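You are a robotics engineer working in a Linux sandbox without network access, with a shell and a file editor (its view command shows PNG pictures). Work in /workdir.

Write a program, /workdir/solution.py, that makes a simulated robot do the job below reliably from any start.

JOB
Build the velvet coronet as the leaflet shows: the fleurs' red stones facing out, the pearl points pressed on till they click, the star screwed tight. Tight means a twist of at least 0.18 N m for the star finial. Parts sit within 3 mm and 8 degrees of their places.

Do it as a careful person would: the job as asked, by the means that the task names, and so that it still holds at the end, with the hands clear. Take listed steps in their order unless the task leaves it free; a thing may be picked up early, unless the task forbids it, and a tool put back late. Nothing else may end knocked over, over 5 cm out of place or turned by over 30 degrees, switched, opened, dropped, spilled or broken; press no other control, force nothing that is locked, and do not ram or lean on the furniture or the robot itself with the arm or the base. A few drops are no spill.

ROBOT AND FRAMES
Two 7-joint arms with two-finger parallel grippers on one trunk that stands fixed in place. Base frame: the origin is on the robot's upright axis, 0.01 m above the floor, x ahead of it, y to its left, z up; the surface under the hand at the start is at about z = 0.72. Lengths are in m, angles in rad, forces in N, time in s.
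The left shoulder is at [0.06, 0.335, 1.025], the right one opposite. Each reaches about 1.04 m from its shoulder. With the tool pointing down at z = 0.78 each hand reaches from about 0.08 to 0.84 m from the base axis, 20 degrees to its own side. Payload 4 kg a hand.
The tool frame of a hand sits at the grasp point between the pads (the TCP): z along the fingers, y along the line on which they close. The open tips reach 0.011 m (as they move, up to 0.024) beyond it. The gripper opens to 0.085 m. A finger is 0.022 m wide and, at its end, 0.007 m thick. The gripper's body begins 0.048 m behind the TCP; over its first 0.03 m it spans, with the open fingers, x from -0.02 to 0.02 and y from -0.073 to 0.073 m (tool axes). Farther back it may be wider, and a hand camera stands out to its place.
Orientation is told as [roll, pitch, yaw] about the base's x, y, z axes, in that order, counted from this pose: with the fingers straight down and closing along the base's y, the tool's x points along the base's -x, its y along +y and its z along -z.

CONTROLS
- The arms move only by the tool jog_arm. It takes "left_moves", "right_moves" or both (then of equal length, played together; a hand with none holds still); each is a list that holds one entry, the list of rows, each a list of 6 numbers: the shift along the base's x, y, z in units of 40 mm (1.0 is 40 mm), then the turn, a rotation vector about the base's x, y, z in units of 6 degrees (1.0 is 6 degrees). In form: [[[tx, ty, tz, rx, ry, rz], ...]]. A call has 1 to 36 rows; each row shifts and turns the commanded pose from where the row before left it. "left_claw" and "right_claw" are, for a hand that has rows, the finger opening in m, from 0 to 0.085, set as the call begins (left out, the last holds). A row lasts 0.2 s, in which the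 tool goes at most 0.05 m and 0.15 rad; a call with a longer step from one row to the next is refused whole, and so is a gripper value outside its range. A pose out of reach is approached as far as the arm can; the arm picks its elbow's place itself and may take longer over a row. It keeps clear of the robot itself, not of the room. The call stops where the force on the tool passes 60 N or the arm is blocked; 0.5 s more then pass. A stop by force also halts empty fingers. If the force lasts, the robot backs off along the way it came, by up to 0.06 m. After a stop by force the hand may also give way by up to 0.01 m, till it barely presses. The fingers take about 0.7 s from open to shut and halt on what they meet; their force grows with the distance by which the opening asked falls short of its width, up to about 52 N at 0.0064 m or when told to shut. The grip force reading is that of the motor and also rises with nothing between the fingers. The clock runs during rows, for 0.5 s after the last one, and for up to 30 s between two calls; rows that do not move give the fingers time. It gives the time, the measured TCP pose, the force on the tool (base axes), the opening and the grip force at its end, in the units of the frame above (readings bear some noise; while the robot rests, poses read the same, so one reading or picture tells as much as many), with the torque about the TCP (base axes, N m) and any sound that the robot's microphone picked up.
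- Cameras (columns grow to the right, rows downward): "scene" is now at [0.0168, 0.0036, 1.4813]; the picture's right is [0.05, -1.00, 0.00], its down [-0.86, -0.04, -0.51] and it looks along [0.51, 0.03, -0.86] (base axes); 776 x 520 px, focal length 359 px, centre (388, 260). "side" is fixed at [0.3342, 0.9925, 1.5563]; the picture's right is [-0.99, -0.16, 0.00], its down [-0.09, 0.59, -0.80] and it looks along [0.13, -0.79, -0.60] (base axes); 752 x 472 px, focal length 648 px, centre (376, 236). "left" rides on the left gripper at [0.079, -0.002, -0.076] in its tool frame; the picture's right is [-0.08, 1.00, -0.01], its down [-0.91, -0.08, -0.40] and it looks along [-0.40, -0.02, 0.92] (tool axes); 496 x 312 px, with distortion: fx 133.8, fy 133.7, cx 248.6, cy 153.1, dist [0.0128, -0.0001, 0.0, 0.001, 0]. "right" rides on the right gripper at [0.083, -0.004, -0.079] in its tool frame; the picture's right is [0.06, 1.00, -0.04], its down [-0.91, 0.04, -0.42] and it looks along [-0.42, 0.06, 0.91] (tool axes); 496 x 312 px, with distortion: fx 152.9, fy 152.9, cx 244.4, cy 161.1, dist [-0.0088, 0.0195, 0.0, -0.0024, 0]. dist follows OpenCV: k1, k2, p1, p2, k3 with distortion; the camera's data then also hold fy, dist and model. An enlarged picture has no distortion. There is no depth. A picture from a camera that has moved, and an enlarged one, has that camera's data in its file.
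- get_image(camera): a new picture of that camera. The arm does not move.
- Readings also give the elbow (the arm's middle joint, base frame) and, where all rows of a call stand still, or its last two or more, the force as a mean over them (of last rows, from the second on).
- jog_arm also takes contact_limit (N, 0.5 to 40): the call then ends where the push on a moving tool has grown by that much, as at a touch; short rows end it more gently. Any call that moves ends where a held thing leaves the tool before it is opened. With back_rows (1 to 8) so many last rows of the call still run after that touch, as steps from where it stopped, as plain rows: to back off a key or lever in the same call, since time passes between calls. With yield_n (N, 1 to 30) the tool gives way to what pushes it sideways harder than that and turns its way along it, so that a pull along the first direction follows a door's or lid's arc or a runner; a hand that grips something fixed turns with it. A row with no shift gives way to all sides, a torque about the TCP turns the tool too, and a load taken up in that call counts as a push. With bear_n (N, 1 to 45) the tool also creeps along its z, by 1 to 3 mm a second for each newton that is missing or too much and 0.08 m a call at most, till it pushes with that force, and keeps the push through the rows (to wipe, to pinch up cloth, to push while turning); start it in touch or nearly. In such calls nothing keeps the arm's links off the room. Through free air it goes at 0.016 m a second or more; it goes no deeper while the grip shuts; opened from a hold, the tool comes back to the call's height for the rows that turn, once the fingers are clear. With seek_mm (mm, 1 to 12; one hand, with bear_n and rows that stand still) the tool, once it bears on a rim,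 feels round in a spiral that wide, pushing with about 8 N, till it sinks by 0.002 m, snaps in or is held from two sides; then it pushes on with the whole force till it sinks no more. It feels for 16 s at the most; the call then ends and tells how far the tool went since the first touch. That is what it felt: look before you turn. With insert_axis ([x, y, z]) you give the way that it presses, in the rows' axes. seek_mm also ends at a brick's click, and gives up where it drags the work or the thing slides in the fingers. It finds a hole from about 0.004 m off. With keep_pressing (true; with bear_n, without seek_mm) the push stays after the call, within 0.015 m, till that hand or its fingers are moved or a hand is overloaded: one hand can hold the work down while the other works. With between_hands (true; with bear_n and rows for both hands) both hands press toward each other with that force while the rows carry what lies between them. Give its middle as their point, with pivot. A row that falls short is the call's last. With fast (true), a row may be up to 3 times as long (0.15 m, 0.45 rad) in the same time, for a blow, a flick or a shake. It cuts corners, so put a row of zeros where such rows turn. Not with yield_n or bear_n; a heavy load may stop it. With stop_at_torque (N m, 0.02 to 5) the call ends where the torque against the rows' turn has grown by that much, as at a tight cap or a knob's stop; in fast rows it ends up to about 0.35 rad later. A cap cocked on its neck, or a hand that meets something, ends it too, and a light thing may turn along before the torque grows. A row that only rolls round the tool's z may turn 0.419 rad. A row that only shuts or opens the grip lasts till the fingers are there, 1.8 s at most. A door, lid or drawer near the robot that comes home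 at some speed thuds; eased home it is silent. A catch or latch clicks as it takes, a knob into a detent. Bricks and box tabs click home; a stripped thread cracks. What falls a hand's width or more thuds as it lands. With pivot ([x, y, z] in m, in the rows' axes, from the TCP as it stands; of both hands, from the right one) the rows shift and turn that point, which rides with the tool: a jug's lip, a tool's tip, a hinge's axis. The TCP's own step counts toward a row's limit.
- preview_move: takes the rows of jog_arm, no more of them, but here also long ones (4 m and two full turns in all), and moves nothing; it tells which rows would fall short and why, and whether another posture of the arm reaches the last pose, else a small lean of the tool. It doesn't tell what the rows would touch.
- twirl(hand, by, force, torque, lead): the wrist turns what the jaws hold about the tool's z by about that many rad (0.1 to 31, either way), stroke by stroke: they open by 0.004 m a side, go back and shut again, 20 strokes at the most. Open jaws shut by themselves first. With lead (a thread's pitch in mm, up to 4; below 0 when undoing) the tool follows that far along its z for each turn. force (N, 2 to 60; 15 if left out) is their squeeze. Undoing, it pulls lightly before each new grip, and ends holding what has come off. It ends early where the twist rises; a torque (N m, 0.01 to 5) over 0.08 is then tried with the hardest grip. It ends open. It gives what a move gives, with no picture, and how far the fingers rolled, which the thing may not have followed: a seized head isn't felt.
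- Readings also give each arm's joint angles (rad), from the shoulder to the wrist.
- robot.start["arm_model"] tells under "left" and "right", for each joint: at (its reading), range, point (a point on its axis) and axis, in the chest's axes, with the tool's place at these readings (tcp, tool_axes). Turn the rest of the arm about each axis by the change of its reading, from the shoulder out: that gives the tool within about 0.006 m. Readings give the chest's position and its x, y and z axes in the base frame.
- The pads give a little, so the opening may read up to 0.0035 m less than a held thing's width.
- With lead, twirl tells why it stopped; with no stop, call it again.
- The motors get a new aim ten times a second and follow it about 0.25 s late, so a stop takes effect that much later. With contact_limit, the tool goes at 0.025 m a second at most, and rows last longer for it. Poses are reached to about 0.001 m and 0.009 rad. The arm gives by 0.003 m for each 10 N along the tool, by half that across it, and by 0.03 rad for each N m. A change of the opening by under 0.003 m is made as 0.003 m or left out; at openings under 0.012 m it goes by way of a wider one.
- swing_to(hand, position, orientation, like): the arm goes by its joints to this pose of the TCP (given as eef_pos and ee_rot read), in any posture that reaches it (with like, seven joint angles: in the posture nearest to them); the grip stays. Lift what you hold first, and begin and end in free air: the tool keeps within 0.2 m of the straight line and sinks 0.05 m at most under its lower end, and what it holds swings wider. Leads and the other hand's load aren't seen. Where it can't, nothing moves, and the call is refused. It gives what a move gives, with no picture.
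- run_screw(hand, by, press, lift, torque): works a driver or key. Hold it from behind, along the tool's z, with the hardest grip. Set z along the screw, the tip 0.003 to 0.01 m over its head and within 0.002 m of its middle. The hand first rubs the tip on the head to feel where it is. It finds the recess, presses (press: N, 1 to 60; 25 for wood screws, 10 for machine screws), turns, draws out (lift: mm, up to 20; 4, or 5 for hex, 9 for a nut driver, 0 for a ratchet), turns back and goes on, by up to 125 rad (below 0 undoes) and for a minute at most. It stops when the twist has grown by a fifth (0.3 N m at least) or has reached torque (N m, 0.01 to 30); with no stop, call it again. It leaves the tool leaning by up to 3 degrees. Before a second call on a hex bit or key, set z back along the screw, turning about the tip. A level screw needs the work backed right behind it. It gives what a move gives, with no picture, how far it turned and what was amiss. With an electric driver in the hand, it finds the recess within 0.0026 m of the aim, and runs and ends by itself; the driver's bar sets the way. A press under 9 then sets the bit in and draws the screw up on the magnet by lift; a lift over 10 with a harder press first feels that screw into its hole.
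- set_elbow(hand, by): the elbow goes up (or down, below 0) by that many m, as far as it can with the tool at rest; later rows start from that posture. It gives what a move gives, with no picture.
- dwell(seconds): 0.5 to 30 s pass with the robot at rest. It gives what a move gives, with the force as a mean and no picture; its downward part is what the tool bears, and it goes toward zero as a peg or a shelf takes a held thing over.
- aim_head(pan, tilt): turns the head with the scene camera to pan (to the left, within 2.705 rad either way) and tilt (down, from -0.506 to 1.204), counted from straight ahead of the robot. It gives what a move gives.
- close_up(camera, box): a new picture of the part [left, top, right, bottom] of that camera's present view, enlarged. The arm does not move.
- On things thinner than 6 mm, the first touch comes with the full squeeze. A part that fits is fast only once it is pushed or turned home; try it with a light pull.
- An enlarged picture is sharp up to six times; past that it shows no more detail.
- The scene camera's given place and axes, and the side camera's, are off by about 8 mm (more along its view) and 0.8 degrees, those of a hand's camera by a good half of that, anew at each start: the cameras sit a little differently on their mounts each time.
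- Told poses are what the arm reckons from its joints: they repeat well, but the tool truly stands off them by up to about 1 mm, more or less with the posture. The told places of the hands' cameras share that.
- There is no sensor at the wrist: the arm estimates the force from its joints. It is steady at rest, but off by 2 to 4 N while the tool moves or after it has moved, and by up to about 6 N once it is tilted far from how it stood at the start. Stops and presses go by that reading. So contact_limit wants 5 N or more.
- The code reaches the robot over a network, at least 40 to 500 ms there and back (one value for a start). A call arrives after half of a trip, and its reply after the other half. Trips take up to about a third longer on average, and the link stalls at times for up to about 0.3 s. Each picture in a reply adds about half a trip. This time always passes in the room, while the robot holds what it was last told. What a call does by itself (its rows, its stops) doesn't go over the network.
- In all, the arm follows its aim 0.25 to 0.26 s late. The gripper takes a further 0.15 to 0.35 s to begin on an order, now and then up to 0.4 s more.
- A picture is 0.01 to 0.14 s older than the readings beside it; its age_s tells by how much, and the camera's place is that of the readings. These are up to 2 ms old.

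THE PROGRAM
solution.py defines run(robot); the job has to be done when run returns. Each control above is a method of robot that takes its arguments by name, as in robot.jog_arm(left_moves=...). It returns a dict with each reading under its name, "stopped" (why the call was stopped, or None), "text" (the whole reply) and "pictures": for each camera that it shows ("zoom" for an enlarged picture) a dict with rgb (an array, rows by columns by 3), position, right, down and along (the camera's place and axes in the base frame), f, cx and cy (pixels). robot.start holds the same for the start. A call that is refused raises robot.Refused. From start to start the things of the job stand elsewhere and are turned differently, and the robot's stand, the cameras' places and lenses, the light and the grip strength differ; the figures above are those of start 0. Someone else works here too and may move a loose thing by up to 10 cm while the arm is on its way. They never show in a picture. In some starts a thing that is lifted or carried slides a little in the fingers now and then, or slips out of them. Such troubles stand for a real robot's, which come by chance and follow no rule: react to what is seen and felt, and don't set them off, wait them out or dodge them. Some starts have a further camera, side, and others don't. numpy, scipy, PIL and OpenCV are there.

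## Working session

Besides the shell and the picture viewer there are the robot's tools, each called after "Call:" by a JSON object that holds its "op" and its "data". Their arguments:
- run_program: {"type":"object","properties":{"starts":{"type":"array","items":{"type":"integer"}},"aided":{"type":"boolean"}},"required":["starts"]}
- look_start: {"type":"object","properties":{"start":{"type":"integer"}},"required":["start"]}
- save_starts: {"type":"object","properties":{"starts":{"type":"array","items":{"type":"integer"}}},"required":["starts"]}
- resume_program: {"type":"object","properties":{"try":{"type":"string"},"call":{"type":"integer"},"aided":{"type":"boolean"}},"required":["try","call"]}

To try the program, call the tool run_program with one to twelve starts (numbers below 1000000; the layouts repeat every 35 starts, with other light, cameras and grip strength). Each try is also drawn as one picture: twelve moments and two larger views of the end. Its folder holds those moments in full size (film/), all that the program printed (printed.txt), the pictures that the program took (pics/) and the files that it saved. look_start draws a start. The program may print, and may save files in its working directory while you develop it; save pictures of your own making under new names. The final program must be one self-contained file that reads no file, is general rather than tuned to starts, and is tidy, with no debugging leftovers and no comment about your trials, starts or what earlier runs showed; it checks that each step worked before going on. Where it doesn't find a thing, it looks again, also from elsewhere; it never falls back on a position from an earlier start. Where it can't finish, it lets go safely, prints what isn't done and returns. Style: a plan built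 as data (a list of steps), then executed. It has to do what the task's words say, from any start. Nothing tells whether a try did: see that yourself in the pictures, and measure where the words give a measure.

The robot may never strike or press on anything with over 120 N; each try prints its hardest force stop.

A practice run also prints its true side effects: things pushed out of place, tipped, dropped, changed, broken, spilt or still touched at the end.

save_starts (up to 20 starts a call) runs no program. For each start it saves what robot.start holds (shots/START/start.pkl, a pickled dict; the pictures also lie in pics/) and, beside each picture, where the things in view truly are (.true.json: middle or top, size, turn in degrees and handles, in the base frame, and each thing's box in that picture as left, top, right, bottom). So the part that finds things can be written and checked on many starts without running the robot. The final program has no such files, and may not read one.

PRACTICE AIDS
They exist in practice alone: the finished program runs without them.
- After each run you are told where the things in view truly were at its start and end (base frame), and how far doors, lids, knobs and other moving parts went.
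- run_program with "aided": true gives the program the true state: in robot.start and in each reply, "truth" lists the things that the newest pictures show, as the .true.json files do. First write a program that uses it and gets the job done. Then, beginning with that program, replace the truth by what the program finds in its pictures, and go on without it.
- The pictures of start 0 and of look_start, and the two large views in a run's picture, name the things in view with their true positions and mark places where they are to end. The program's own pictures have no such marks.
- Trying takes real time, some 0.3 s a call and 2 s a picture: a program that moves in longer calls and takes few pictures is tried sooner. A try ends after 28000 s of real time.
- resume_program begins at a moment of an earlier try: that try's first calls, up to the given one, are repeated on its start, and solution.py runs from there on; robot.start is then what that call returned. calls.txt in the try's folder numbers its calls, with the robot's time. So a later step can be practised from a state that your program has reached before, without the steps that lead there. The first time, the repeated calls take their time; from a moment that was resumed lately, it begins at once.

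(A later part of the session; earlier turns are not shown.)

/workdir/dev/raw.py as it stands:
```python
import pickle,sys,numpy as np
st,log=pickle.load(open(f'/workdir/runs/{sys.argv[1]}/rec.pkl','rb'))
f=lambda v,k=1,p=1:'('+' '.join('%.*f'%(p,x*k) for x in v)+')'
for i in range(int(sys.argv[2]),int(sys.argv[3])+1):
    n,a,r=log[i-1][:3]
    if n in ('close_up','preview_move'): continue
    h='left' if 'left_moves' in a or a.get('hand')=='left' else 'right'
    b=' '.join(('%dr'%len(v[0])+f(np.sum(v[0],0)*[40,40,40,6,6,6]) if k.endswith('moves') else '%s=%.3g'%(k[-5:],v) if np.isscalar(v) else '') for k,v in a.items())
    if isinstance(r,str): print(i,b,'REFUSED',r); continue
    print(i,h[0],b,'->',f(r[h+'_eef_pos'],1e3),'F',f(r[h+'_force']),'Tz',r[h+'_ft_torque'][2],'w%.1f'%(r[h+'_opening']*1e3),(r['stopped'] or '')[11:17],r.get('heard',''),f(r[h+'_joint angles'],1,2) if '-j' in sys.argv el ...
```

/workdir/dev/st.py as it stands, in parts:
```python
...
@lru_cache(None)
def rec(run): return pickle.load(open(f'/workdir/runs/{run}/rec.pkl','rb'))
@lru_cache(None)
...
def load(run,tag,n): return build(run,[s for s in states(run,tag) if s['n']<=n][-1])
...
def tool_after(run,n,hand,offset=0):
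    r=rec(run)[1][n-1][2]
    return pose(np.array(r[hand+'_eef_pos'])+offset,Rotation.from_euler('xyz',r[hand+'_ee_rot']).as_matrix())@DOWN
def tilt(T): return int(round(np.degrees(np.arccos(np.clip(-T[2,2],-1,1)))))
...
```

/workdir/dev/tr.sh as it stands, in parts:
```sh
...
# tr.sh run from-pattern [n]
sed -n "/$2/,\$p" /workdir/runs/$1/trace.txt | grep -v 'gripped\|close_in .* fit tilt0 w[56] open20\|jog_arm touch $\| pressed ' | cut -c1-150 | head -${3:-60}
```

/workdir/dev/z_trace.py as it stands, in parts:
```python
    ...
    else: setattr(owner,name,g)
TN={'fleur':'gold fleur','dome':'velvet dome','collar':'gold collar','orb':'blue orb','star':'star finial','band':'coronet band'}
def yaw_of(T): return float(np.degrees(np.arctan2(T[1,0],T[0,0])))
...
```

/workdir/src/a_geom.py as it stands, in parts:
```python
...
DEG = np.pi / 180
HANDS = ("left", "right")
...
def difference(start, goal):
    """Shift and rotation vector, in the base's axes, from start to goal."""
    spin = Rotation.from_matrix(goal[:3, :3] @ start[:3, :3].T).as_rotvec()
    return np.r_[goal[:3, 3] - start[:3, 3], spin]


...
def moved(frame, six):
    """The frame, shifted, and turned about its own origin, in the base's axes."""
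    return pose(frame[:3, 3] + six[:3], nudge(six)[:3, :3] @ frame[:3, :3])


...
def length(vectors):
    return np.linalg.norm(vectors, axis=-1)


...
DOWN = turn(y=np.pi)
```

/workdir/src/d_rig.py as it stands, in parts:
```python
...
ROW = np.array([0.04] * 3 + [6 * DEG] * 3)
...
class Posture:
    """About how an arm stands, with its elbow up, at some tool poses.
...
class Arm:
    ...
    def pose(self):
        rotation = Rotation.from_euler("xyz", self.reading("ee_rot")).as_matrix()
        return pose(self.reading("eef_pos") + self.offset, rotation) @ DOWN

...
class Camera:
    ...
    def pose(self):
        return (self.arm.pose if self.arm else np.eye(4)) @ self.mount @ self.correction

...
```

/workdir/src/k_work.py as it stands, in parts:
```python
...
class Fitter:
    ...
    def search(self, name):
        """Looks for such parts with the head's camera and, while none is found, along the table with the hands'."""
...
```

View /workdir/runs/023_start16/film.png

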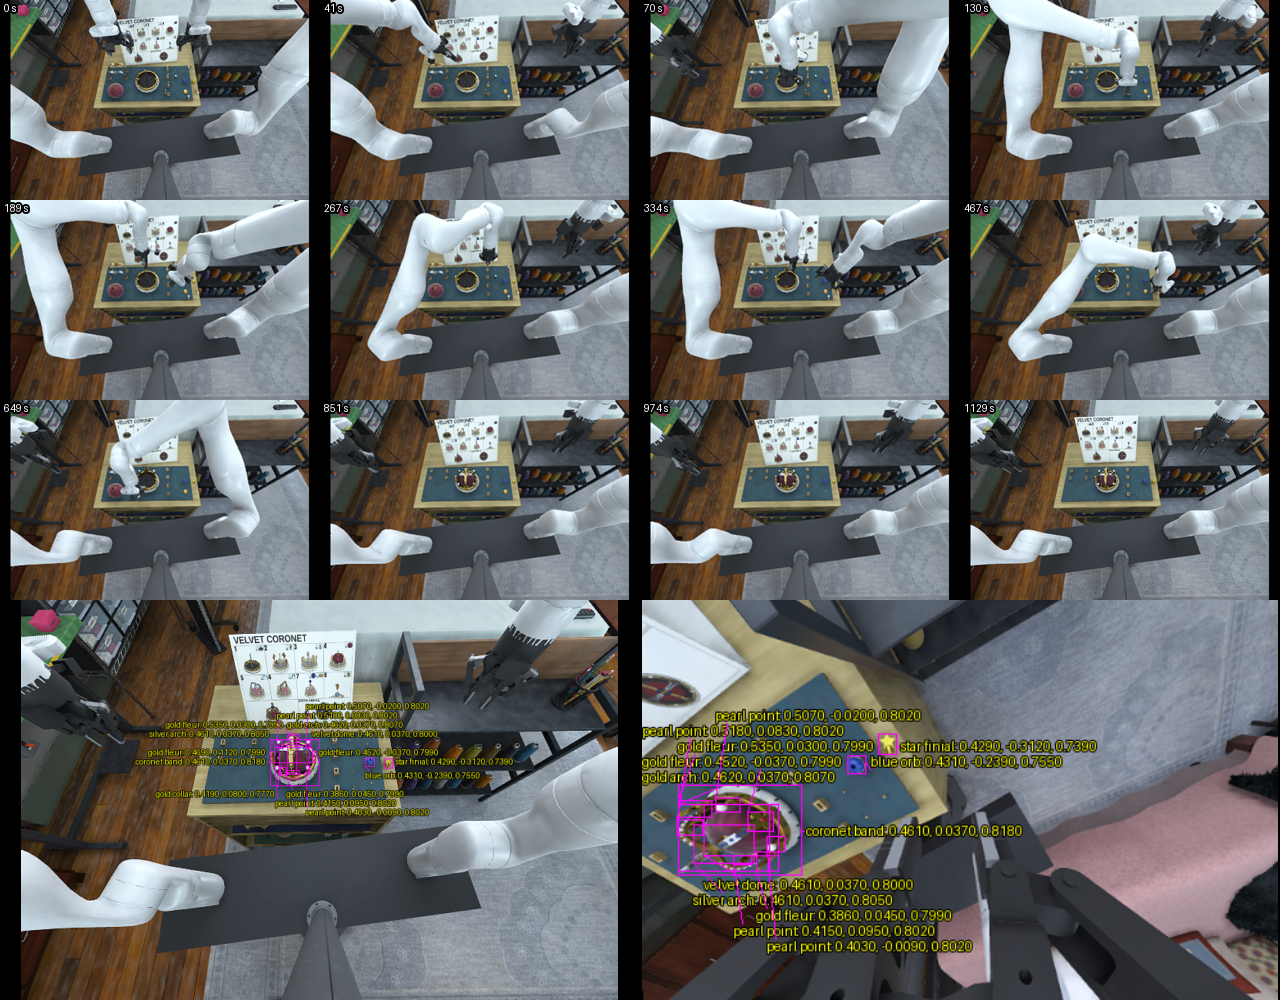

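```bash
cd /workdir/dev && cat > s5.py <<'EOF'
from st import *
import glob
for d in sorted(glob.glob('/workdir/runs/02[0-3]_start*')):
    run=d.split('/')[-1]
    try: st,log=pickle.load(open(d+'/rec.pkl','rb'))
    except Exception: continue
    T=open(d+'/trace.txt').read().split('\n'); step=''
    band=[t for t in st['truth'] if t['name']=='coronet band'][0]['centre']
    for l in T:
        if 'STEP' in l: step=l.split('STEP the ')[1][:6]
        if 'slipped' in l:
            n=int(l[1:l.index(']')]); name,a,r=log[n-1]
            h=min(('left','right'),key=lambda h:r[h+'_opening'])
            p=np.array(r[h+'_eef_pos'])-band
            print(run[:3],run[9:],n,step,'r %.0f z %.0f'%(length(p[:2])*1e3,p[2]*1e3+75),end=' | ')
    print('.',end='')
EOF
python3 s5.py; cd ..; echo; sed -n '/^\[235\]/,/^\[275\]/p' runs/023_start41/trace.txt | cut -c1-150; python3 dev/raw.py 023_start41 238 256
```

```text
020 17 121 fleur  r 156 z 96 | 020 17 141 fleur  r 156 z 97 | 020 17 470 collar r 246 z 55 | ..............022 0 439 collar r 292 z 202 | 022 0 474 collar r 198 z 196 | ....022 12 592 collar r 315 z 58 | ..022 14 257 pearl  r 267 z 78 | 022 14 425 dome c r 150 z 254 | 022 14 591 star c r 374 z 33 | ....022 6 94 fleur  r 159 z 92 | .022 8 579 collar r 270 z 175 | .023 14 309 pearl  r 123 z 121 | 023 14 423 silver r 185 z 136 | .023 15 261 pearl  r 121 z 110 | 023 15 340 pearl  r 294 z 75 | 023 15 503 silver r 175 z 264 | .023 16 348 pearl  r 121 z 115 | 023 16 490 collar r 291 z 147 | 023 16 512 collar r 2 z 193 | ....023 41 494 pearl  r 479 z 348 | 023 41 595 dome c r 159 z 268 | ......
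238 l 2r(-1.0 0.6 -5.0 0.3 0.4 0.1) -> (733.8 0.3 815.3) F (-0.3 -1.6 33.2) Tz -0.11 w14.0   
239 l 3r(-0.5 0.7 -6.5 0.1 0.2 0.2) -> (733.9 0.4 809.4) F (-1.6 -2.3 35.3) Tz 0.03 w13.7   
240 l 6r(8.8 -5.6 33.3 -0.9 -2.3 0.1) -> (734.3 0.3 809.8) F (-3.7 -2.2 4.5) Tz 0.04 w13.7   
241 l 3r(0.0 0.0 0.0 0.0 0.0 0.0) _claw=0.0281 -> (733.9 0.3 808.5) F (-1.1 -2.3 2.1) Tz -0.1 w27.7   
242 l 4r(-9.5 3.3 38.7 0.0 0.0 0.0) -> (724.3 3.9 847.7) F (-1.3 -1.1 -1.4) Tz -0.12 w27.7   
244 l 2r(7.0 -2.4 3.3 -0.3 -0.3 -0.2) _claw=0 -> (731.1 1.9 851.6) F (-1.0 -1.0 0.0) Tz -0.14 w0.0   
245 l 3r(0.0 0.0 0.0 0.0 0.0 0.0) _claw=0 -> (731.1 2.0 851.5) F (-1.0 -0.9 0.0) Tz -0.14 w0.0   
246 l 15r(0.1 -0.2 -28.1 0.0 0.0 -0.0) limit=6 -> (731.9 1.7 832.2) F (-0.3 -2.4 1.9) Tz -0.05 w0.0 row 14  
247 l 2r(-0.8 1.0 -5.0 -0.2 -0.4 0.1) -> (731.1 2.5 832.0) F (0.2 -2.7 6.0) Tz -0.11 w0.0   
248 l 2r(0.6 -1.2 -5.1 0.4 0.5 0.1) -> (732.7 0.6 831.9) F (-2.7 -0.6 11.7) Tz -0.02 w0.0   
249 l 3r(-2.9 2.3 -5.0 0.2 0.7 0.2) -> (731.5 1.3 831.9) F (-0.7 -2.2 14.8) Tz -0.04 w0.0   
250 l 2r(-0.8 1.2 -4.9 0.0 0.5 -0.5) -> (732.1 2.1 831.7) F (-1.6 -2.6 19.5) Tz -0.15 w0.0   
251 l 2r(-2.0 0.2 -5.1 0.5 0.2 0.2) -> (731.6 2.1 831.5) F (-1.3 -2.4 23.9) Tz -0.13 w0.0   
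252 l 2r(-1.4 0.2 -5.1 0.4 0.3 0.3) -> (731.4 0.8 831.5) F (-1.5 -1.0 29.1) Tz 0.01 w0.0   
253 l 2r(-1.2 2.2 -4.9 -0.3 0.2 0.1) -> (730.3 2.0 831.3) F (-2.1 -1.6 33.5) Tz -0.11 w0.0   
254 l 2r(-0.2 0.8 -5.1 -0.0 0.6 -0.2) -> (731.7 2.0 832.1) F (-2.0 -1.0 3.2) Tz 0.0 w0.0 row 2   
255 l 1r(0.0 0.0 0.0 0.0 0.0 0.0) -> (732.0 1.7 832.1) F (-2.3 -1.0 3.6) Tz 0.0 w0.0   
256 l 3r(-0.3 -0.7 29.2 0.4 -0.1 -0.2) -> (731.3 2.0 859.8) F (-1.5 -2.8 -0.5) Tz -0.11 w0.0   
```

```bash
cd /workdir && sed -n 1,166p src/c_models.py
```

```text
# ---------------------------------------------------------------- models, in mm at the nominal size

RIM = 70.94
FELT = (311.8, 141.5)
TABLE = (765, 313)
BOARD_THICKNESS = 8.5
BAND_FLOOR = 19.2
FLEUR_STANDS = [(145, y) for y in (-102, -34, 34, 102)]


def lathe(profile, paint, sides=32):
    """A convex solid of revolution about z from (radius, height) pairs."""
    angles = np.arange(sides) * 2 * np.pi / sides
    return Solid([(r * np.cos(a), r * np.sin(a), z) for r, z in profile for a in angles], paint)


def disc(radius, bottom, top, paint):
    return lathe([(radius, bottom), (radius, top)], paint)


def ball(radius, height, paint, sides=24):
    angles = np.linspace(-1.45, 1.45, sides // 2)
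    return lathe(zip(radius * np.cos(angles), height + radius * np.sin(angles)), paint, sides)


def block(xs, ys, zs, paint):
    return Solid(list(itertools.product(xs, ys, zs)), paint)


def placed(frame, model):
    return [Solid(apply(frame, solid.points), solid.paint, solid.edged) for solid in model]


def plain(model):
    return [Solid(solid.points, solid.paint, False) for solid in model]


def scaled(factor):
    return np.diag([factor, factor, factor, 1.0])


def around(model, count, first=0.0):
    return [solid for i in range(count) for solid in placed(turn(z=first + 2 * np.pi * i / count), model)]


def ring(profile, paint, count=24):
    """A ring with a convex cross-section, as overlapping sectors."""
    sag = np.cos(np.pi / count)
    middle = np.mean([r for r, _ in profile])
    points = [(r * np.cos(a), r * np.sin(a), z)
              for r, z in ((r * 3 / (1 + 2 * sag) if r < middle else r, z) for r, z in profile)
              for a in np.linspace(-np.pi / count, np.pi / count, 4)]
    return around([Solid(points, paint)], count)


def plate(corners, half, paint):
    """A convex plate in the x-z plane."""
    return Solid([(x, y, z) for x, z in corners for y in (-half, half)], paint)


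def both_sides(corners):
    return [(side * x, z) for x, z in corners for side in (-1, 1)]


def hole(radius, height):
    return disc(radius, height - 0.02, height + 0.02, "hole")


def band_model():
    guides = [Solid([(x, side * y, z) for x in (54.3, 66) for y, z in ((7.4, 32), (8.1, 32), (10.9, 37), (11.5, 36.5))],
                    "gold") for side in (-1, 1)]
    walls = [block((54.3, 67), (7.4 * side, 8.1 * side), (19, 32.5), "gold") for side in (-1, 1)]
    socket = [block((65.1, 76.7), (-9.07, 9.07), (37.4, 40.4), "gold"),
              *guides, *plain([block((65.1, 76.7), (-9.07, 9.07), (19, 38.4), "gold"), *walls])]
    pin = [disc(6.07, 40.8, 42, "gold"), *plain([disc(4.7, 19, 41, "gold")]),
           lathe([(2.25, 42), (2.25, 48.6), (1.25, 49.8)], "steel", 16)]
    return [*ring([(67.77, 39.65), (68.25, 40), (74.3, 40), (74.77, 39.65), (71.3, 39)], "gold"),
            *plain(ring([(68.5, 15), (68.5, 39.6), (73, 39.6), (73, 15)], "gold")),
            lathe([(81.1, 3.2), (83.3, 5), (84.7, 7.9), (85.1, 10.7), (84.7, 13.4), (83.7, 15.8)], "fur", 96),
            *around(socket, 4), *around(placed(shift(RIM), pin), 4, np.pi / 4),
            lathe([(3.74, 19), (3.74, 139.3), (2.8, 140.3)], "steel"),
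            lathe([(2.8, 139.3), (2.8, 147.1), (1.8, 148.1)], "steel")]


def felt_model():
    return [block((-FELT[0], FELT[0]), (-FELT[1], FELT[1]), (-0.3, 0), "felt")]


def stands_model():
    """The wooden stands and pegs on the board."""
    stands = FLEUR_STANDS + list(itertools.product((-271, -153), (38, 99)))
    pegs = [(203, y) for _, y in FLEUR_STANDS] + [(265, y) for y in (-80, 0, 80)]
    return ([block((x - 7.5, x + 7.5), (y - 11, y + 11), (0, 15), "wood") for x, y in stands]
            + [block((x - 2.5, x + 2.5), (y - 2.5, y + 2.5), (0, 7), "wood") for x, y in pegs])


def leaflet_model():
    return [Solid([(x, y + back, z) for x in (-210, 210) for y, z in ((0, 0), (186, 265)) for back in (0, 2)], "white")]


def table_model():
    """The table's top, from the middle of its right edge, and the side of the rack that stands next to it."""
    return [block((-TABLE[0], 0), (-TABLE[1], TABLE[1]), (-0.3, 0), "wood"),
            *(block((19, 42), (y, y + 23), (0, 230), "steel") for y in (1.5, 262)),
            *(block((19, 42), (1.5, 285), (z - 23, z), "steel") for z in (80, 230))]


def fleur_model():
    lobe = [(5.57, 34.9), (10.68, 39.88), (15.86, 39.31), (19.25, 33.15), (17.7, 25.68), (12.94, 23.07), (4.47, 26.8),
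            (3, 31)]
    stone = [lathe([(6.6, 1.9), (6.2, 3.4)], "gold", 12), lathe([(5.27, 3.4), (5.27, 4), (3, 6)], "red", 12)]
    return [plate(both_sides([(0, 59.37), (6.28, 51.84), (8.33, 44.2), (6, 35), (4.5, 27)]), 1.9, "gold"),
            plate(both_sides([(4.7, 18), (4.7, 33)]), 1.9, "gold"),
            plate(both_sides([(9.1, 14.4), (9.1, 18), (4.7, 20.8)]), 1.9, "gold"),
            plate(both_sides([(6.2, 0), (6.2, 14.7)]), 1.6, "gold"),
            *around([plate(lobe, 1.9, "gold")], 2),
            *placed(shift(z=30.2) @ turn(x=-np.pi / 2), stone)]


def pearl_model():
    return [ball(6.82, 26.6, "white"), lathe([(5.89, 0), (5.89, 10.3), (2.85, 19.9)], "gold"), hole(3, 0)]


def dome_model():
    return [lathe([(48, 0), (49.64, 5.79), (52.1, 21.9), (47.87, 39.04), (39, 47.96), (20, 52)], "velvet"),
            disc(8.46, 54, 73.8, "gold"), lathe([(11.06, 54), (8.46, 56.5)], "gold"), hole(4.36, 73.8)]


def arch_model(paint, rise, beads, bead_paint):
    spine = np.array([(59.2, -rise), (59.2, 41.5 - rise), (57.2, 55), (50, 70.9), (37.75, 81.3), (24.8, 81.3),
                      (9, 75.9)]) + (0, rise)
    half = [placed(shift(x), [ball(2.4, z, bead_paint, 12)])[0] for x, z in beads]
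    for lower, upper in zip(spine, spine[1:]):
        along = unit(upper - lower)
        out, upper = along[::-1] * (1.85, -1.85), upper + 0.4 * along
        half.append(plate([lower + out, lower - out, upper + out, upper - out], 6.6, paint))
    return [*around(half, 2), disc(11.86, 73.7 + rise, 79.3 + rise, paint), hole(4.4, 73.7 + rise),
            hole(4.4, 79.3 + rise)]


def silver_arch_model():
    beads = [(27.6, 83.4), (36.9, 83.3), (44.5, 78.5), (51.5, 72.5), (55.4, 64.6), (59, 56.4)]
    return arch_model("steel", 0, beads, "blue")


def gold_arch_model():
    beads = [(24.6, 89.4), (34, 89.3), (42.3, 86.4), (49.4, 80.5), (54.7, 73), (58.3, 64.7)]
    return arch_model("gold", 5.7, beads, "white")


def collar_model():
    return [lathe([(9, 0), (15.14, 3), (15.14, 6.6), (9, 9.6)], "gold"), hole(4.26, 0), hole(4.26, 9.6)]


def orb_model():
    half = [(15.43, 0), (14.54, 5.5), (11.48, 10.5), (8.88, 13.3)]
    return [lathe([(r, 13.3 + side * z) for r, z in half for side in (-1, 1)], "blue"),
            disc(16.09, 11.9, 14.7, "gold"), hole(4.36, 0), hole(4.36, 26.6)]


def star_model():
    point = plate([(0, -2), (0, 16.28), *both_sides([(4.48, 6.17)])], 2.64, "gold")
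    return [*(placed(shift(z=20.6) @ turn(y=i * 72 * DEG), [point])[0] for i in range(5)),
            lathe([(7.41, 0), (7.41, 11.7), (5.5, 16)], "gold"), hole(3.2, 0)]
```

```bash
cd /workdir/dev && python3 - <<'EOF'
from st import *
L=rec('023_start41')[1]
print(L[253][2]['text'][:900])
EOF
sed -n 244,248p ../runs/023_start41/calls.txt | cut -c1-150; grep -h " bear" ../runs/023_start*/trace.txt | awk '{print $NF}' | tr -d ')' | sort -n | tr '\n' ' '
```

```text
clock: 434.0
left_eef_pos: [0.7317, 0.002, 0.8321]
left_ee_rot: [0.013, 0.26, 2.82]
left_force: [-2.0, -1.0, 3.2]
left_ft_torque: [0.08, -0.01, 0.0]
left_opening: 0.0
left_grip_force: 54.1
left_joint angles: [0.557, 1.072, 0.274, 0.822, -0.26, 1.012, -0.021]
left_elbow: [0.377, 0.1391, 1.2253]
right_eef_pos: [0.59, -0.1862, 0.901]
right_ee_rot: [0.289, -0.281, -0.824]
right_force: [-0.6, 0.2, 1.8]
right_ft_torque: [-0.14, -0.16, -0.15]
right_opening: 0.0284
right_grip_force: 0.0
right_joint angles: [-0.035, 0.562, -0.545, 1.791, 0.801, 0.616, 1.36]
right_elbow: [0.2811, -0.3439, 1.3821]
left joints allow a turn about the tool's z of: [3.491, -3.316]
chest position: [-0.0001, -0.0, 1.0251]
chest axes: [[1.0, 0.0, 0.0], [0.0, 1.0, 0.0], [0.0, 0.0, 1.0]]
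head pan, tilt: [0.054, 0.845]
stops so far: 1
stopped in row 2 (left hand): the arm was blocked; the commanded pose is now the measured o
244 419.5 s jog_arm
245 420.8 s jog_arm
246 424.3 s jog_arm
247 425.4 s jog_arm
248 426.6 s jog_arm
-4.3 -3.5 -2.2 -1.3 -1.1 -1.1 -0.6 -0.5 -0.4 -0.1 -0.1 -0.1 -0.1 -0.1 -0.0 -0.0 0.3 0.4 0.5 0.6 1.3 1.4 1.9 2.0 2.4 2.6 2.6 2.6 2.7 3.0 3.0 3.2 3.3 3.5 4.1 4.1 9.8 13.0 14.1 15.1 15.7 16.5 16.6 17.1 18.2 18.4 18.7 20.4 20.8 20.8 21.8 23.9 24.6 25.1 25.2 26.4 26.4 27.1 27.1 28.8 29.1 31.5 31.5 31.9 32.9 33.2 35.3 36.0 36.3 40.6 42.0 51.9 
```

```bash
cd /workdir && cat > solution.py <<'EOF'
import numpy as np
def show(tag,r): print(tag,r['clock'],r['left_eef_pos'],r['left_ee_rot'],r['left_force'],r.get('heard'),r['stopped'],[l for l in r['text'].split('\n')[21:]])
def run(robot):
    Z=[0]*6
    show('start',robot.dwell(seconds=0.5))
    for ax in ([-0.27,0.14,-1],):
      for f in (20,35,45):
        try: r=robot.jog_arm(left_moves=[[Z]*6],bear_n=f,insert_axis=ax,keep_pressing=True)
        except robot.Refused as e:
            print('refused',e); r=robot.jog_arm(left_moves=[[Z]*6],bear_n=f,keep_pressing=True)
        show(f,r)
    show('still',robot.jog_arm(left_moves=[[Z]*3]))
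EOF
```

```text
(no output)
```

Call:
{"op": "resume_program", "data": {"try": "023_start41", "call": 246}}

```text
start 41: the program ran to its end; ended at 434 s after 5 calls; force stops 0; side effects: coronet pearl is still touched; picture: runs/024_start41/film.png
truly, at the start (base frame, m): coronet band middle [0.674, 0.041, 0.807], turned -79.0 degrees; velvet dome middle [0.561, 0.245, 0.768], turned -79.0 degrees; silver arch middle [0.672, 0.266, 0.773], turned -79.0 degrees; gold arch middle [0.735, 0.278, 0.776], turned -79.0 degrees; gold fleur middle [0.602, -0.114, 0.761], turned 103.0 degrees; gold fleur middle [0.667, -0.114, 0.762], turned 101.0 degrees; gold fleur middle [0.737, -0.101, 0.762], turned 101.0 degrees; gold fleur middle [0.807, -0.088, 0.762], turned 101.0 degrees; gold collar middle [0.686, -0.295, 0.731], turned 8.0 degrees; blue orb middle [0.726, -0.232, 0.744], turned -79.0 degrees; pearl point middle [0.589, -0.221, 0.737], turned -134.0 degrees; pearl point middle [0.634, -0.253, 0.737], turned -87.0 degrees; pearl point middle [0.609, -0.287, 0.737], turned 134.0 degrees; pearl point middle [0.829, -0.286, 0.728], turned -151.0 degrees; star finial middle [0.883, -0.257, 0.731], turned -21.0 degrees; coronet board middle [0.674, 0.041, 0.733], turned -79.0 degrees
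truly, at the end (base frame, m): coronet band middle [0.675, 0.04, 0.807], turned -79.0 degrees; velvet dome middle [0.561, 0.245, 0.768], turned -79.0 degrees; silver arch middle [0.672, 0.266, 0.773], turned -79.0 degrees; gold arch middle [0.735, 0.278, 0.776], turned -79.0 degrees; gold fleur middle [0.66, 0.114, 0.787], turned 102.0 degrees; gold fleur middle [0.749, 0.056, 0.787], turned 11.0 degrees; gold fleur middle [0.602, 0.026, 0.787], turned -168.0 degrees; gold fleur middle [0.69, -0.033, 0.787], turned -79.0 degrees; gold collar middle [0.686, -0.295, 0.731], turned 8.0 degrees; blue orb middle [0.726, -0.232, 0.744], turned -79.0 degrees; pearl point middle [0.589, -0.221, 0.737], turned -134.0 degrees; pearl point middle [0.634, -0.253, 0.737], turned -87.0 degrees; pearl point middle [0.738, -0.002, 0.792], turned 175.0 degrees; pearl point middle [0.829, -0.286, 0.728], turned -151.0 degrees; star finial middle [0.883, -0.257, 0.731], turned -21.0 degrees; coronet board middle [0.674, 0.041, 0.733], turned -79.0 degrees
start 425.5 [0.7318, 0.0016, 0.8323] [0.007, 0.267, 2.817] [-0.5, -2.3, 1.8] None None ['head pan, tilt: [0.054, 0.845]']
20 427.7 [0.7305, 0.0016, 0.8316] [0.007, 0.288, 2.815] [-1.0, -1.3, 19.0] None None ['chest position: [-0.0003, 0.0, 1.0248]', 'chest axes: [[1.0, 0.0, 0.0005], [0.0, 1.0, 0.0], [-0.0005, 0.0, 1.0]]', 'head pan, tilt: [0.054, 0.845]']
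35 430.1 [0.7294, 0.0006, 0.832] [0.012, 0.309, 2.815] [-1.0, -0.6, 2.7] None stopped in row 6 (left hand): the arm was blocked; the commanded pose is now the measured one ['chest axes: [[1.0, 0.0, 0.0], [0.0, 1.0, 0.0], [0.0, 0.0, 1.0]]', 'head pan, tilt: [0.054, 0.845]', 'stops so far: 1', 'stopped in row 6 (left hand): the arm was blocked; the commanded pose is now the measured one']
45 432.0 [0.728, 0.0006, 0.8302] [0.017, 0.356, 2.815] [-3.2, 0.3, 35.5] None None ['chest position: [-0.0009, -0.0001, 1.0245]', 'chest axes: [[1.0, 0.0, 0.0009], [0.0, 1.0, 0.0], [-0.0009, 0.0, 1.0]]', 'head pan, tilt: [0.054, 0.845]', 'stops so far: 1']
still 433.9 [0.729, -0.0002, 0.8317] [0.018, 0.363, 2.815] [-2.0, -0.1, 3.5] None stopped in row 3 (left hand): the arm was blocked; the commanded pose is now the measured one ['chest axes: [[1.0, 0.0, 0.0001], [0.0, 1.0, 0.0], [-0.0001, 0.0, 1.0]]', 'head pan, tilt: [0.054, 0.845]', 'stops so far: 2', 'stopped in row 3 (left hand): the arm was blocked; the commanded pose is now the measured one']
```

```bash
cd /workdir/dev && cat > s6.py <<'EOF'
from st import *
import glob
out=[]
for d in sorted(glob.glob('/workdir/runs/02[2-3]_start*')):
    run=d.split('/')[-1]
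    st,log=pickle.load(open(d+'/rec.pkl','rb'))
    P=lambda r,h:pose(np.array(r[h+'_eef_pos']),Rotation.from_euler('xyz',r[h+'_ee_rot']).as_matrix())@DOWN
    aim={h:P(st,h) for h in HANDS}; prev=st; fresh={h:99 for h in HANDS}
    for n,(name,a,r) in enumerate(log,1):
        if name!='jog_arm' or isinstance(r,str): continue
        h='left' if 'left_moves' in a else 'right'
        for row in a[h+'_moves'][0]: aim[h]=moved(aim[h],np.array(row)*ROW)
        e=difference(P(r,h),aim[h]); F=r[h+'_force'][2]
        bl='blocked' in (r['stopped'] or '')
        if bl or (F>34 and fresh[h]<14):
            po=Posture(h,P(r,h))
            out.append((bl,'%s %d %s'%(run[1:3]+'_'+run[9:],n,h[0]),round(length(e[:3])*1e3),round(length(e[3:])/DEG,1),'F',prev[h+'_force'][2] if bl else F,'tilt',tilt(P(r,h)),'st %.2f'%po.stretch,'w%.0f'%(r[h+'_opening']*1e3)))
        fresh[h]+=1
        if r['stopped']: aim[h]=P(r,h); fresh[h]=0
        prev=r
for o in sorted(out,key=lambda o:o[2]): print(*o)
EOF
python3 s6.py
```

```text
False 22_10 734 l 19 1.8 F 34.5 tilt 0 st 0.47 w6
False 22_3 386 r 20 1.6 F 37.1 tilt 1 st 0.47 w13
False 22_3 719 l 20 1.5 F 35.3 tilt 0 st 0.54 w6
False 22_3 720 l 20 1.3 F 34.2 tilt 0 st 0.54 w6
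False 22_3 721 l 20 1.4 F 34.7 tilt 0 st 0.54 w6
False 22_3 767 l 20 1.5 F 34.6 tilt 0 st 0.54 w6
False 23_19 760 r 20 2.4 F 34.5 tilt 0 st 0.52 w6
False 23_42 576 l 20 1.7 F 34.2 tilt 0 st 0.52 w6
False 23_42 580 l 20 1.3 F 34.1 tilt 0 st 0.52 w6
False 23_42 655 l 20 1.0 F 34.2 tilt 0 st 0.52 w6
False 23_42 656 l 20 1.9 F 34.5 tilt 0 st 0.52 w6
False 23_42 657 l 20 2.1 F 34.2 tilt 0 st 0.52 w7
False 22_10 228 l 21 1.6 F 35.6 tilt 2 st 0.45 w14
False 22_3 254 l 21 1.3 F 34.8 tilt 0 st 0.52 w13
False 22_8 357 l 21 1.1 F 40.0 tilt 1 st 0.44 w14
False 23_19 757 r 21 1.9 F 35.3 tilt 0 st 0.52 w6
False 22_3 255 l 24 1.8 F 40.0 tilt 0 st 0.53 w13
False 22_4 713 l 24 1.7 F 39.3 tilt 0 st 0.62 w6
False 22_4 714 l 24 1.9 F 38.2 tilt 0 st 0.62 w6
False 22_4 715 l 24 2.0 F 37.9 tilt 0 st 0.62 w6
False 22_4 716 l 24 2.1 F 37.2 tilt 0 st 0.62 w7
False 22_1 735 l 25 2.0 F 34.1 tilt 0 st 0.61 w6
False 22_1 736 l 25 2.1 F 34.9 tilt 0 st 0.61 w6
False 22_1 737 l 25 2.2 F 34.5 tilt 0 st 0.61 w6
False 22_8 229 l 25 1.4 F 34.5 tilt 1 st 0.58 w14
False 22_8 358 l 25 1.7 F 46.6 tilt 1 st 0.43 w14
False 23_18 576 l 25 1.8 F 34.4 tilt 1 st 0.65 w6
False 23_18 580 l 25 1.6 F 34.3 tilt 1 st 0.65 w6
False 22_11 614 l 26 1.7 F 34.9 tilt 0 st 0.63 w6
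False 22_11 615 l 26 1.7 F 34.4 tilt 0 st 0.63 w6
False 22_3 208 l 26 1.9 F 36.5 tilt 1 st 0.57 w13
False 22_6 361 l 26 1.5 F 34.9 tilt 1 st 0.62 w14
False 23_18 677 l 27 2.4 F 34.1 tilt 0 st 0.65 w6
False 23_18 678 l 27 2.3 F 34.9 tilt 0 st 0.65 w6
False 22_3 209 l 29 2.2 F 42.9 tilt 0 st 0.57 w13
False 22_6 440 l 29 2.2 F 35.9 tilt 14 st 0.64 w0
False 22_1 300 r 30 2.4 F 37.1 tilt 0 st 0.61 w13
False 22_6 374 l 30 2.3 F 38.4 tilt 1 st 0.62 w0
False 23_41 471 l 30 2.2 F 38.1 tilt 1 st 0.62 w0
False 23_41 561 l 30 2.3 F 36.3 tilt 15 st 0.66 w14
False 23_41 574 l 30 2.2 F 34.8 tilt 15 st 0.66 w0
False 23_16 250 r 31 2.1 F 36.5 tilt 1 st 0.62 w14
False 22_6 247 l 35 2.2 F 34.6 tilt 15 st 0.68 w0
False 22_6 309 l 35 2.6 F 36.5 tilt 12 st 0.65 w0
False 23_16 251 r 35 2.1 F 42.0 tilt 0 st 0.63 w14
False 23_41 239 l 35 2.5 F 35.3 tilt 14 st 0.68 w14
False 23_41 285 l 35 2.8 F 35.8 tilt 14 st 0.68 w0
False 23_41 317 l 35 2.4 F 34.1 tilt 15 st 0.68 w0
False 23_41 411 l 35 2.4 F 37.9 tilt 15 st 0.67 w0
False 23_41 575 l 35 2.6 F 40.6 tilt 16 st 0.66 w0
False 23_6 287 l 35 2.9 F 36.0 tilt 16 st 0.63 w0
False 23_41 472 l 36 2.5 F 44.3 tilt 1 st 0.63 w0
True 22_6 233 l 38 3.2 F 31.2 tilt 14 st 0.68 w14
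True 23_6 211 l 38 2.7 F 32.5 tilt 14 st 0.68 w14
True 22_6 248 l 40 2.5 F 34.6 tilt 15 st 0.68 w0
True 23_41 350 l 40 3.1 F 34.0 tilt 15 st 0.67 w0
True 23_41 270 l 41 2.8 F 33.9 tilt 15 st 0.67 w0
True 23_41 302 l 41 2.9 F 34.0 tilt 15 st 0.68 w0
True 23_41 412 l 41 2.6 F 37.9 tilt 15 st 0.67 w0
False 23_41 473 l 41 2.8 F 51.9 tilt 1 st 0.63 w0
True 23_6 226 l 41 3.3 F 32.9 tilt 15 st 0.68 w0
True 23_41 254 l 42 2.5 F 33.5 tilt 15 st 0.68 w0
True 23_41 318 l 42 2.8 F 34.1 tilt 15 st 0.68 w0
True 23_41 334 l 42 3.3 F 32.0 tilt 15 st 0.68 w0
True 23_41 286 l 43 3.2 F 35.8 tilt 15 st 0.68 w0
```

```bash
cd /workdir && cat > solution.py <<'EOF'
import numpy as np
def show(tag,r): print(tag,r['clock'],r['left_eef_pos'],r['left_ee_rot'],r['left_force'],r.get('heard'),r['stopped'])
def run(robot):
    Z=[0]*6
    show('start',robot.dwell(seconds=0.5))
    row=lambda mm:[-0.27*mm/40,0.14*mm/40,-mm/40,0,0,0]
    show('30',robot.jog_arm(left_moves=[[row(3)]*10]))
    show('54',robot.jog_arm(left_moves=[[row(3)]*8+[Z]*6]))
EOF
```

```text
(no output)
```

Call:
{"op": "resume_program", "data": {"try": "023_start41", "call": 246}}

```text
start 41: the program ran to its end; ended at 433 s after 3 calls; force stops 0; side effects: coronet pearl is still touched; picture: runs/025_start41/film.png
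truly, at the start (base frame, m): coronet band middle [0.674, 0.041, 0.807], turned -79.0 degrees; velvet dome middle [0.561, 0.245, 0.768], turned -79.0 degrees; silver arch middle [0.672, 0.266, 0.773], turned -79.0 degrees; gold arch middle [0.735, 0.278, 0.776], turned -79.0 degrees; gold fleur middle [0.602, -0.114, 0.761], turned 103.0 degrees; gold fleur middle [0.667, -0.114, 0.762], turned 101.0 degrees; gold fleur middle [0.737, -0.101, 0.762], turned 101.0 degrees; gold fleur middle [0.807, -0.088, 0.762], turned 101.0 degrees; gold collar middle [0.686, -0.295, 0.731], turned 8.0 degrees; blue orb middle [0.726, -0.232, 0.744], turned -79.0 degrees; pearl point middle [0.589, -0.221, 0.737], turned -134.0 degrees; pearl point middle [0.634, -0.253, 0.737], turned -87.0 degrees; pearl point middle [0.609, -0.287, 0.737], turned 134.0 degrees; pearl point middle [0.829, -0.286, 0.728], turned -151.0 degrees; star finial middle [0.883, -0.257, 0.731], turned -21.0 degrees; coronet board middle [0.674, 0.041, 0.733], turned -79.0 degrees
truly, at the end (base frame, m): coronet band middle [0.675, 0.04, 0.807], turned -78.0 degrees; velvet dome middle [0.561, 0.245, 0.768], turned -79.0 degrees; silver arch middle [0.672, 0.266, 0.773], turned -79.0 degrees; gold arch middle [0.735, 0.278, 0.776], turned -79.0 degrees; gold fleur middle [0.66, 0.113, 0.788], turned 102.0 degrees; gold fleur middle [0.749, 0.056, 0.787], turned 12.0 degrees; gold fleur middle [0.602, 0.025, 0.788], turned -168.0 degrees; gold fleur middle [0.69, -0.033, 0.787], turned -78.0 degrees; gold collar middle [0.686, -0.295, 0.731], turned 8.0 degrees; blue orb middle [0.726, -0.232, 0.744], turned -79.0 degrees; pearl point middle [0.589, -0.221, 0.737], turned -134.0 degrees; pearl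 point middle [0.634, -0.253, 0.737], turned -87.0 degrees; pearl point middle [0.737, -0.001, 0.791], turned 163.0 degrees; pearl point middle [0.829, -0.286, 0.728], turned -151.0 degrees; star finial middle [0.883, -0.257, 0.731], turned -21.0 degrees; coronet board middle [0.674, 0.041, 0.733], turned -79.0 degrees
start 425.5 [0.7318, 0.0016, 0.8323] [0.007, 0.267, 2.817] [-0.5, -2.3, 1.8] None None
30 428.5 [0.7304, 0.0013, 0.8314] [0.009, 0.298, 2.815] [-1.3, -1.5, 28.6] None None
54 432.5 [0.7302, 0.0018, 0.8311] [0.012, 0.332, 2.817] [-4.5, -1.1, 3.5] snap stopped in row 14 (left hand): the arm was blocked; the commanded pose is now the measured one
```

```bash
cd /workdir/dev && cat > s7.py <<'EOF'
import glob,re
import numpy as np
for d in sorted(glob.glob('/workdir/runs/02[0-3]_start*')):
    try: T=open(d+'/trace.txt').read().split('\n')
    except: continue
    o=[]
    for l in T:
        if 'STEP' in l: step=l.split('STEP the ')[1][:3]
        if 'slipped' in l: o.append(step+':OUT')
        m=re.search(r' aim \(([^)]*)\)',l)
        if m:
            v=np.array(m.group(1).split(),float)
            if np.hypot(v[0],v[2])>2.5 or abs(v[4])>8: o.append('%s:%.1f,%.1f,%.0f'%(step,v[0],v[2],v[4]))
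    if o: print(d.split('/')[-1][1:].replace('start',''),*o)
EOF
python3 s7.py; python3 raw.py 023_start16 507 513; python3 raw.py 023_start16 486 490; grep -E "^(48[6-9]|490|50[89]|51[0-2]) " ../runs/023_start16/calls.txt
```

```text
20_17 fle:OUT fle:OUT gol:-3.5,4.0,-4 col:OUT
20_6 fle:-2.1,3.1,-2 dom:-2.3,5.8,-1
20_8 sil:0.5,2.9,-3
20_9 col:-0.3,2.8,-3
22_0 fle:8.1,16.6,-3 col:OUT col:OUT
22_12 pea:-1.0,-3.5,0 sil:-2.7,3.3,-2 gol:-4.7,1.3,-4 col:OUT orb:0.6,5.8,-13
22_13 orb:-0.3,0.1,8
22_14 pea:OUT dom:OUT sta:OUT sta:9.8,2.7,-46
22_6 fle:OUT sil:-1.5,2.4,-2
22_8 fle:-0.6,3.5,-4 col:OUT
23_14 pea:OUT sil:OUT orb:-0.1,-2.5,-0
23_15 pea:OUT pea:OUT sil:OUT
23_16 pea:OUT col:OUT col:OUT
23_41 fle:-2.4,4.7,-2 pea:OUT dom:OUT
23_6 fle:-1.6,3.8,-1 pea:2.5,0.9,0
508 l 9r(3.7 -0.8 -40.0 0.0 0.0 0.0) limit=10 -> (346.2 -228.5 767.6) F (-0.3 1.6 0.9) Tz 0.28 w45.5   
509 l 3r(0.0 0.0 0.0 0.0 0.0 0.0) _claw=0 -> (346.3 -228.2 767.1) F (-0.6 1.9 0.7) Tz 0.22 w30.7   
510 l 4r(0.0 0.0 30.0 0.0 0.0 0.0) -> (346.2 -228.8 798.0) F (-1.0 -0.3 -0.7) Tz 0.0 w30.7   
512 l 15r(113.1 266.2 137.7 0.2 -0.5 8.7) -> (459.6 38.2 935.6) F (-1.0 0.0 1.0) Tz 0.19 w0.0 row 15  
513 l 1r(0.0 0.0 0.0 0.0 0.0 0.0) -> (459.6 38.1 935.6) F (-1.1 0.0 0.9) Tz 0.19 w0.0   
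486 l 9r(1.0 3.3 -39.8 -0.1 -0.0 -0.0) limit=10 -> (347.2 -230.8 767.0) F (0.0 -0.5 -0.6) Tz 0.2 w46.1   
487 l 3r(0.0 0.0 0.0 0.0 0.0 0.0) _claw=0 -> (347.6 -230.9 767.8) F (-0.6 -0.3 -0.5) Tz 0.18 w30.7   
488 l 4r(0.0 0.0 30.0 0.0 0.0 0.0) -> (348.2 -231.7 798.0) F (-0.1 -1.8 -2.1) Tz 0.07 w30.7   
490 l 20r(113.9 268.6 138.8 -1.6 1.4 101.3) -> (348.4 -231.1 890.1) F (-0.3 1.1 0.3) Tz -0.18 w0.0 row 4   
486 840.8 s jog_arm
487 842.9 s jog_arm
488 844.5 s jog_arm
489 844.9 s preview_move
490 846.2 s jog_arm
508 873.8 s jog_arm
509 875.7 s jog_arm
510 877.3 s jog_arm
511 877.6 s preview_move
512 881.4 s jog_arm
```

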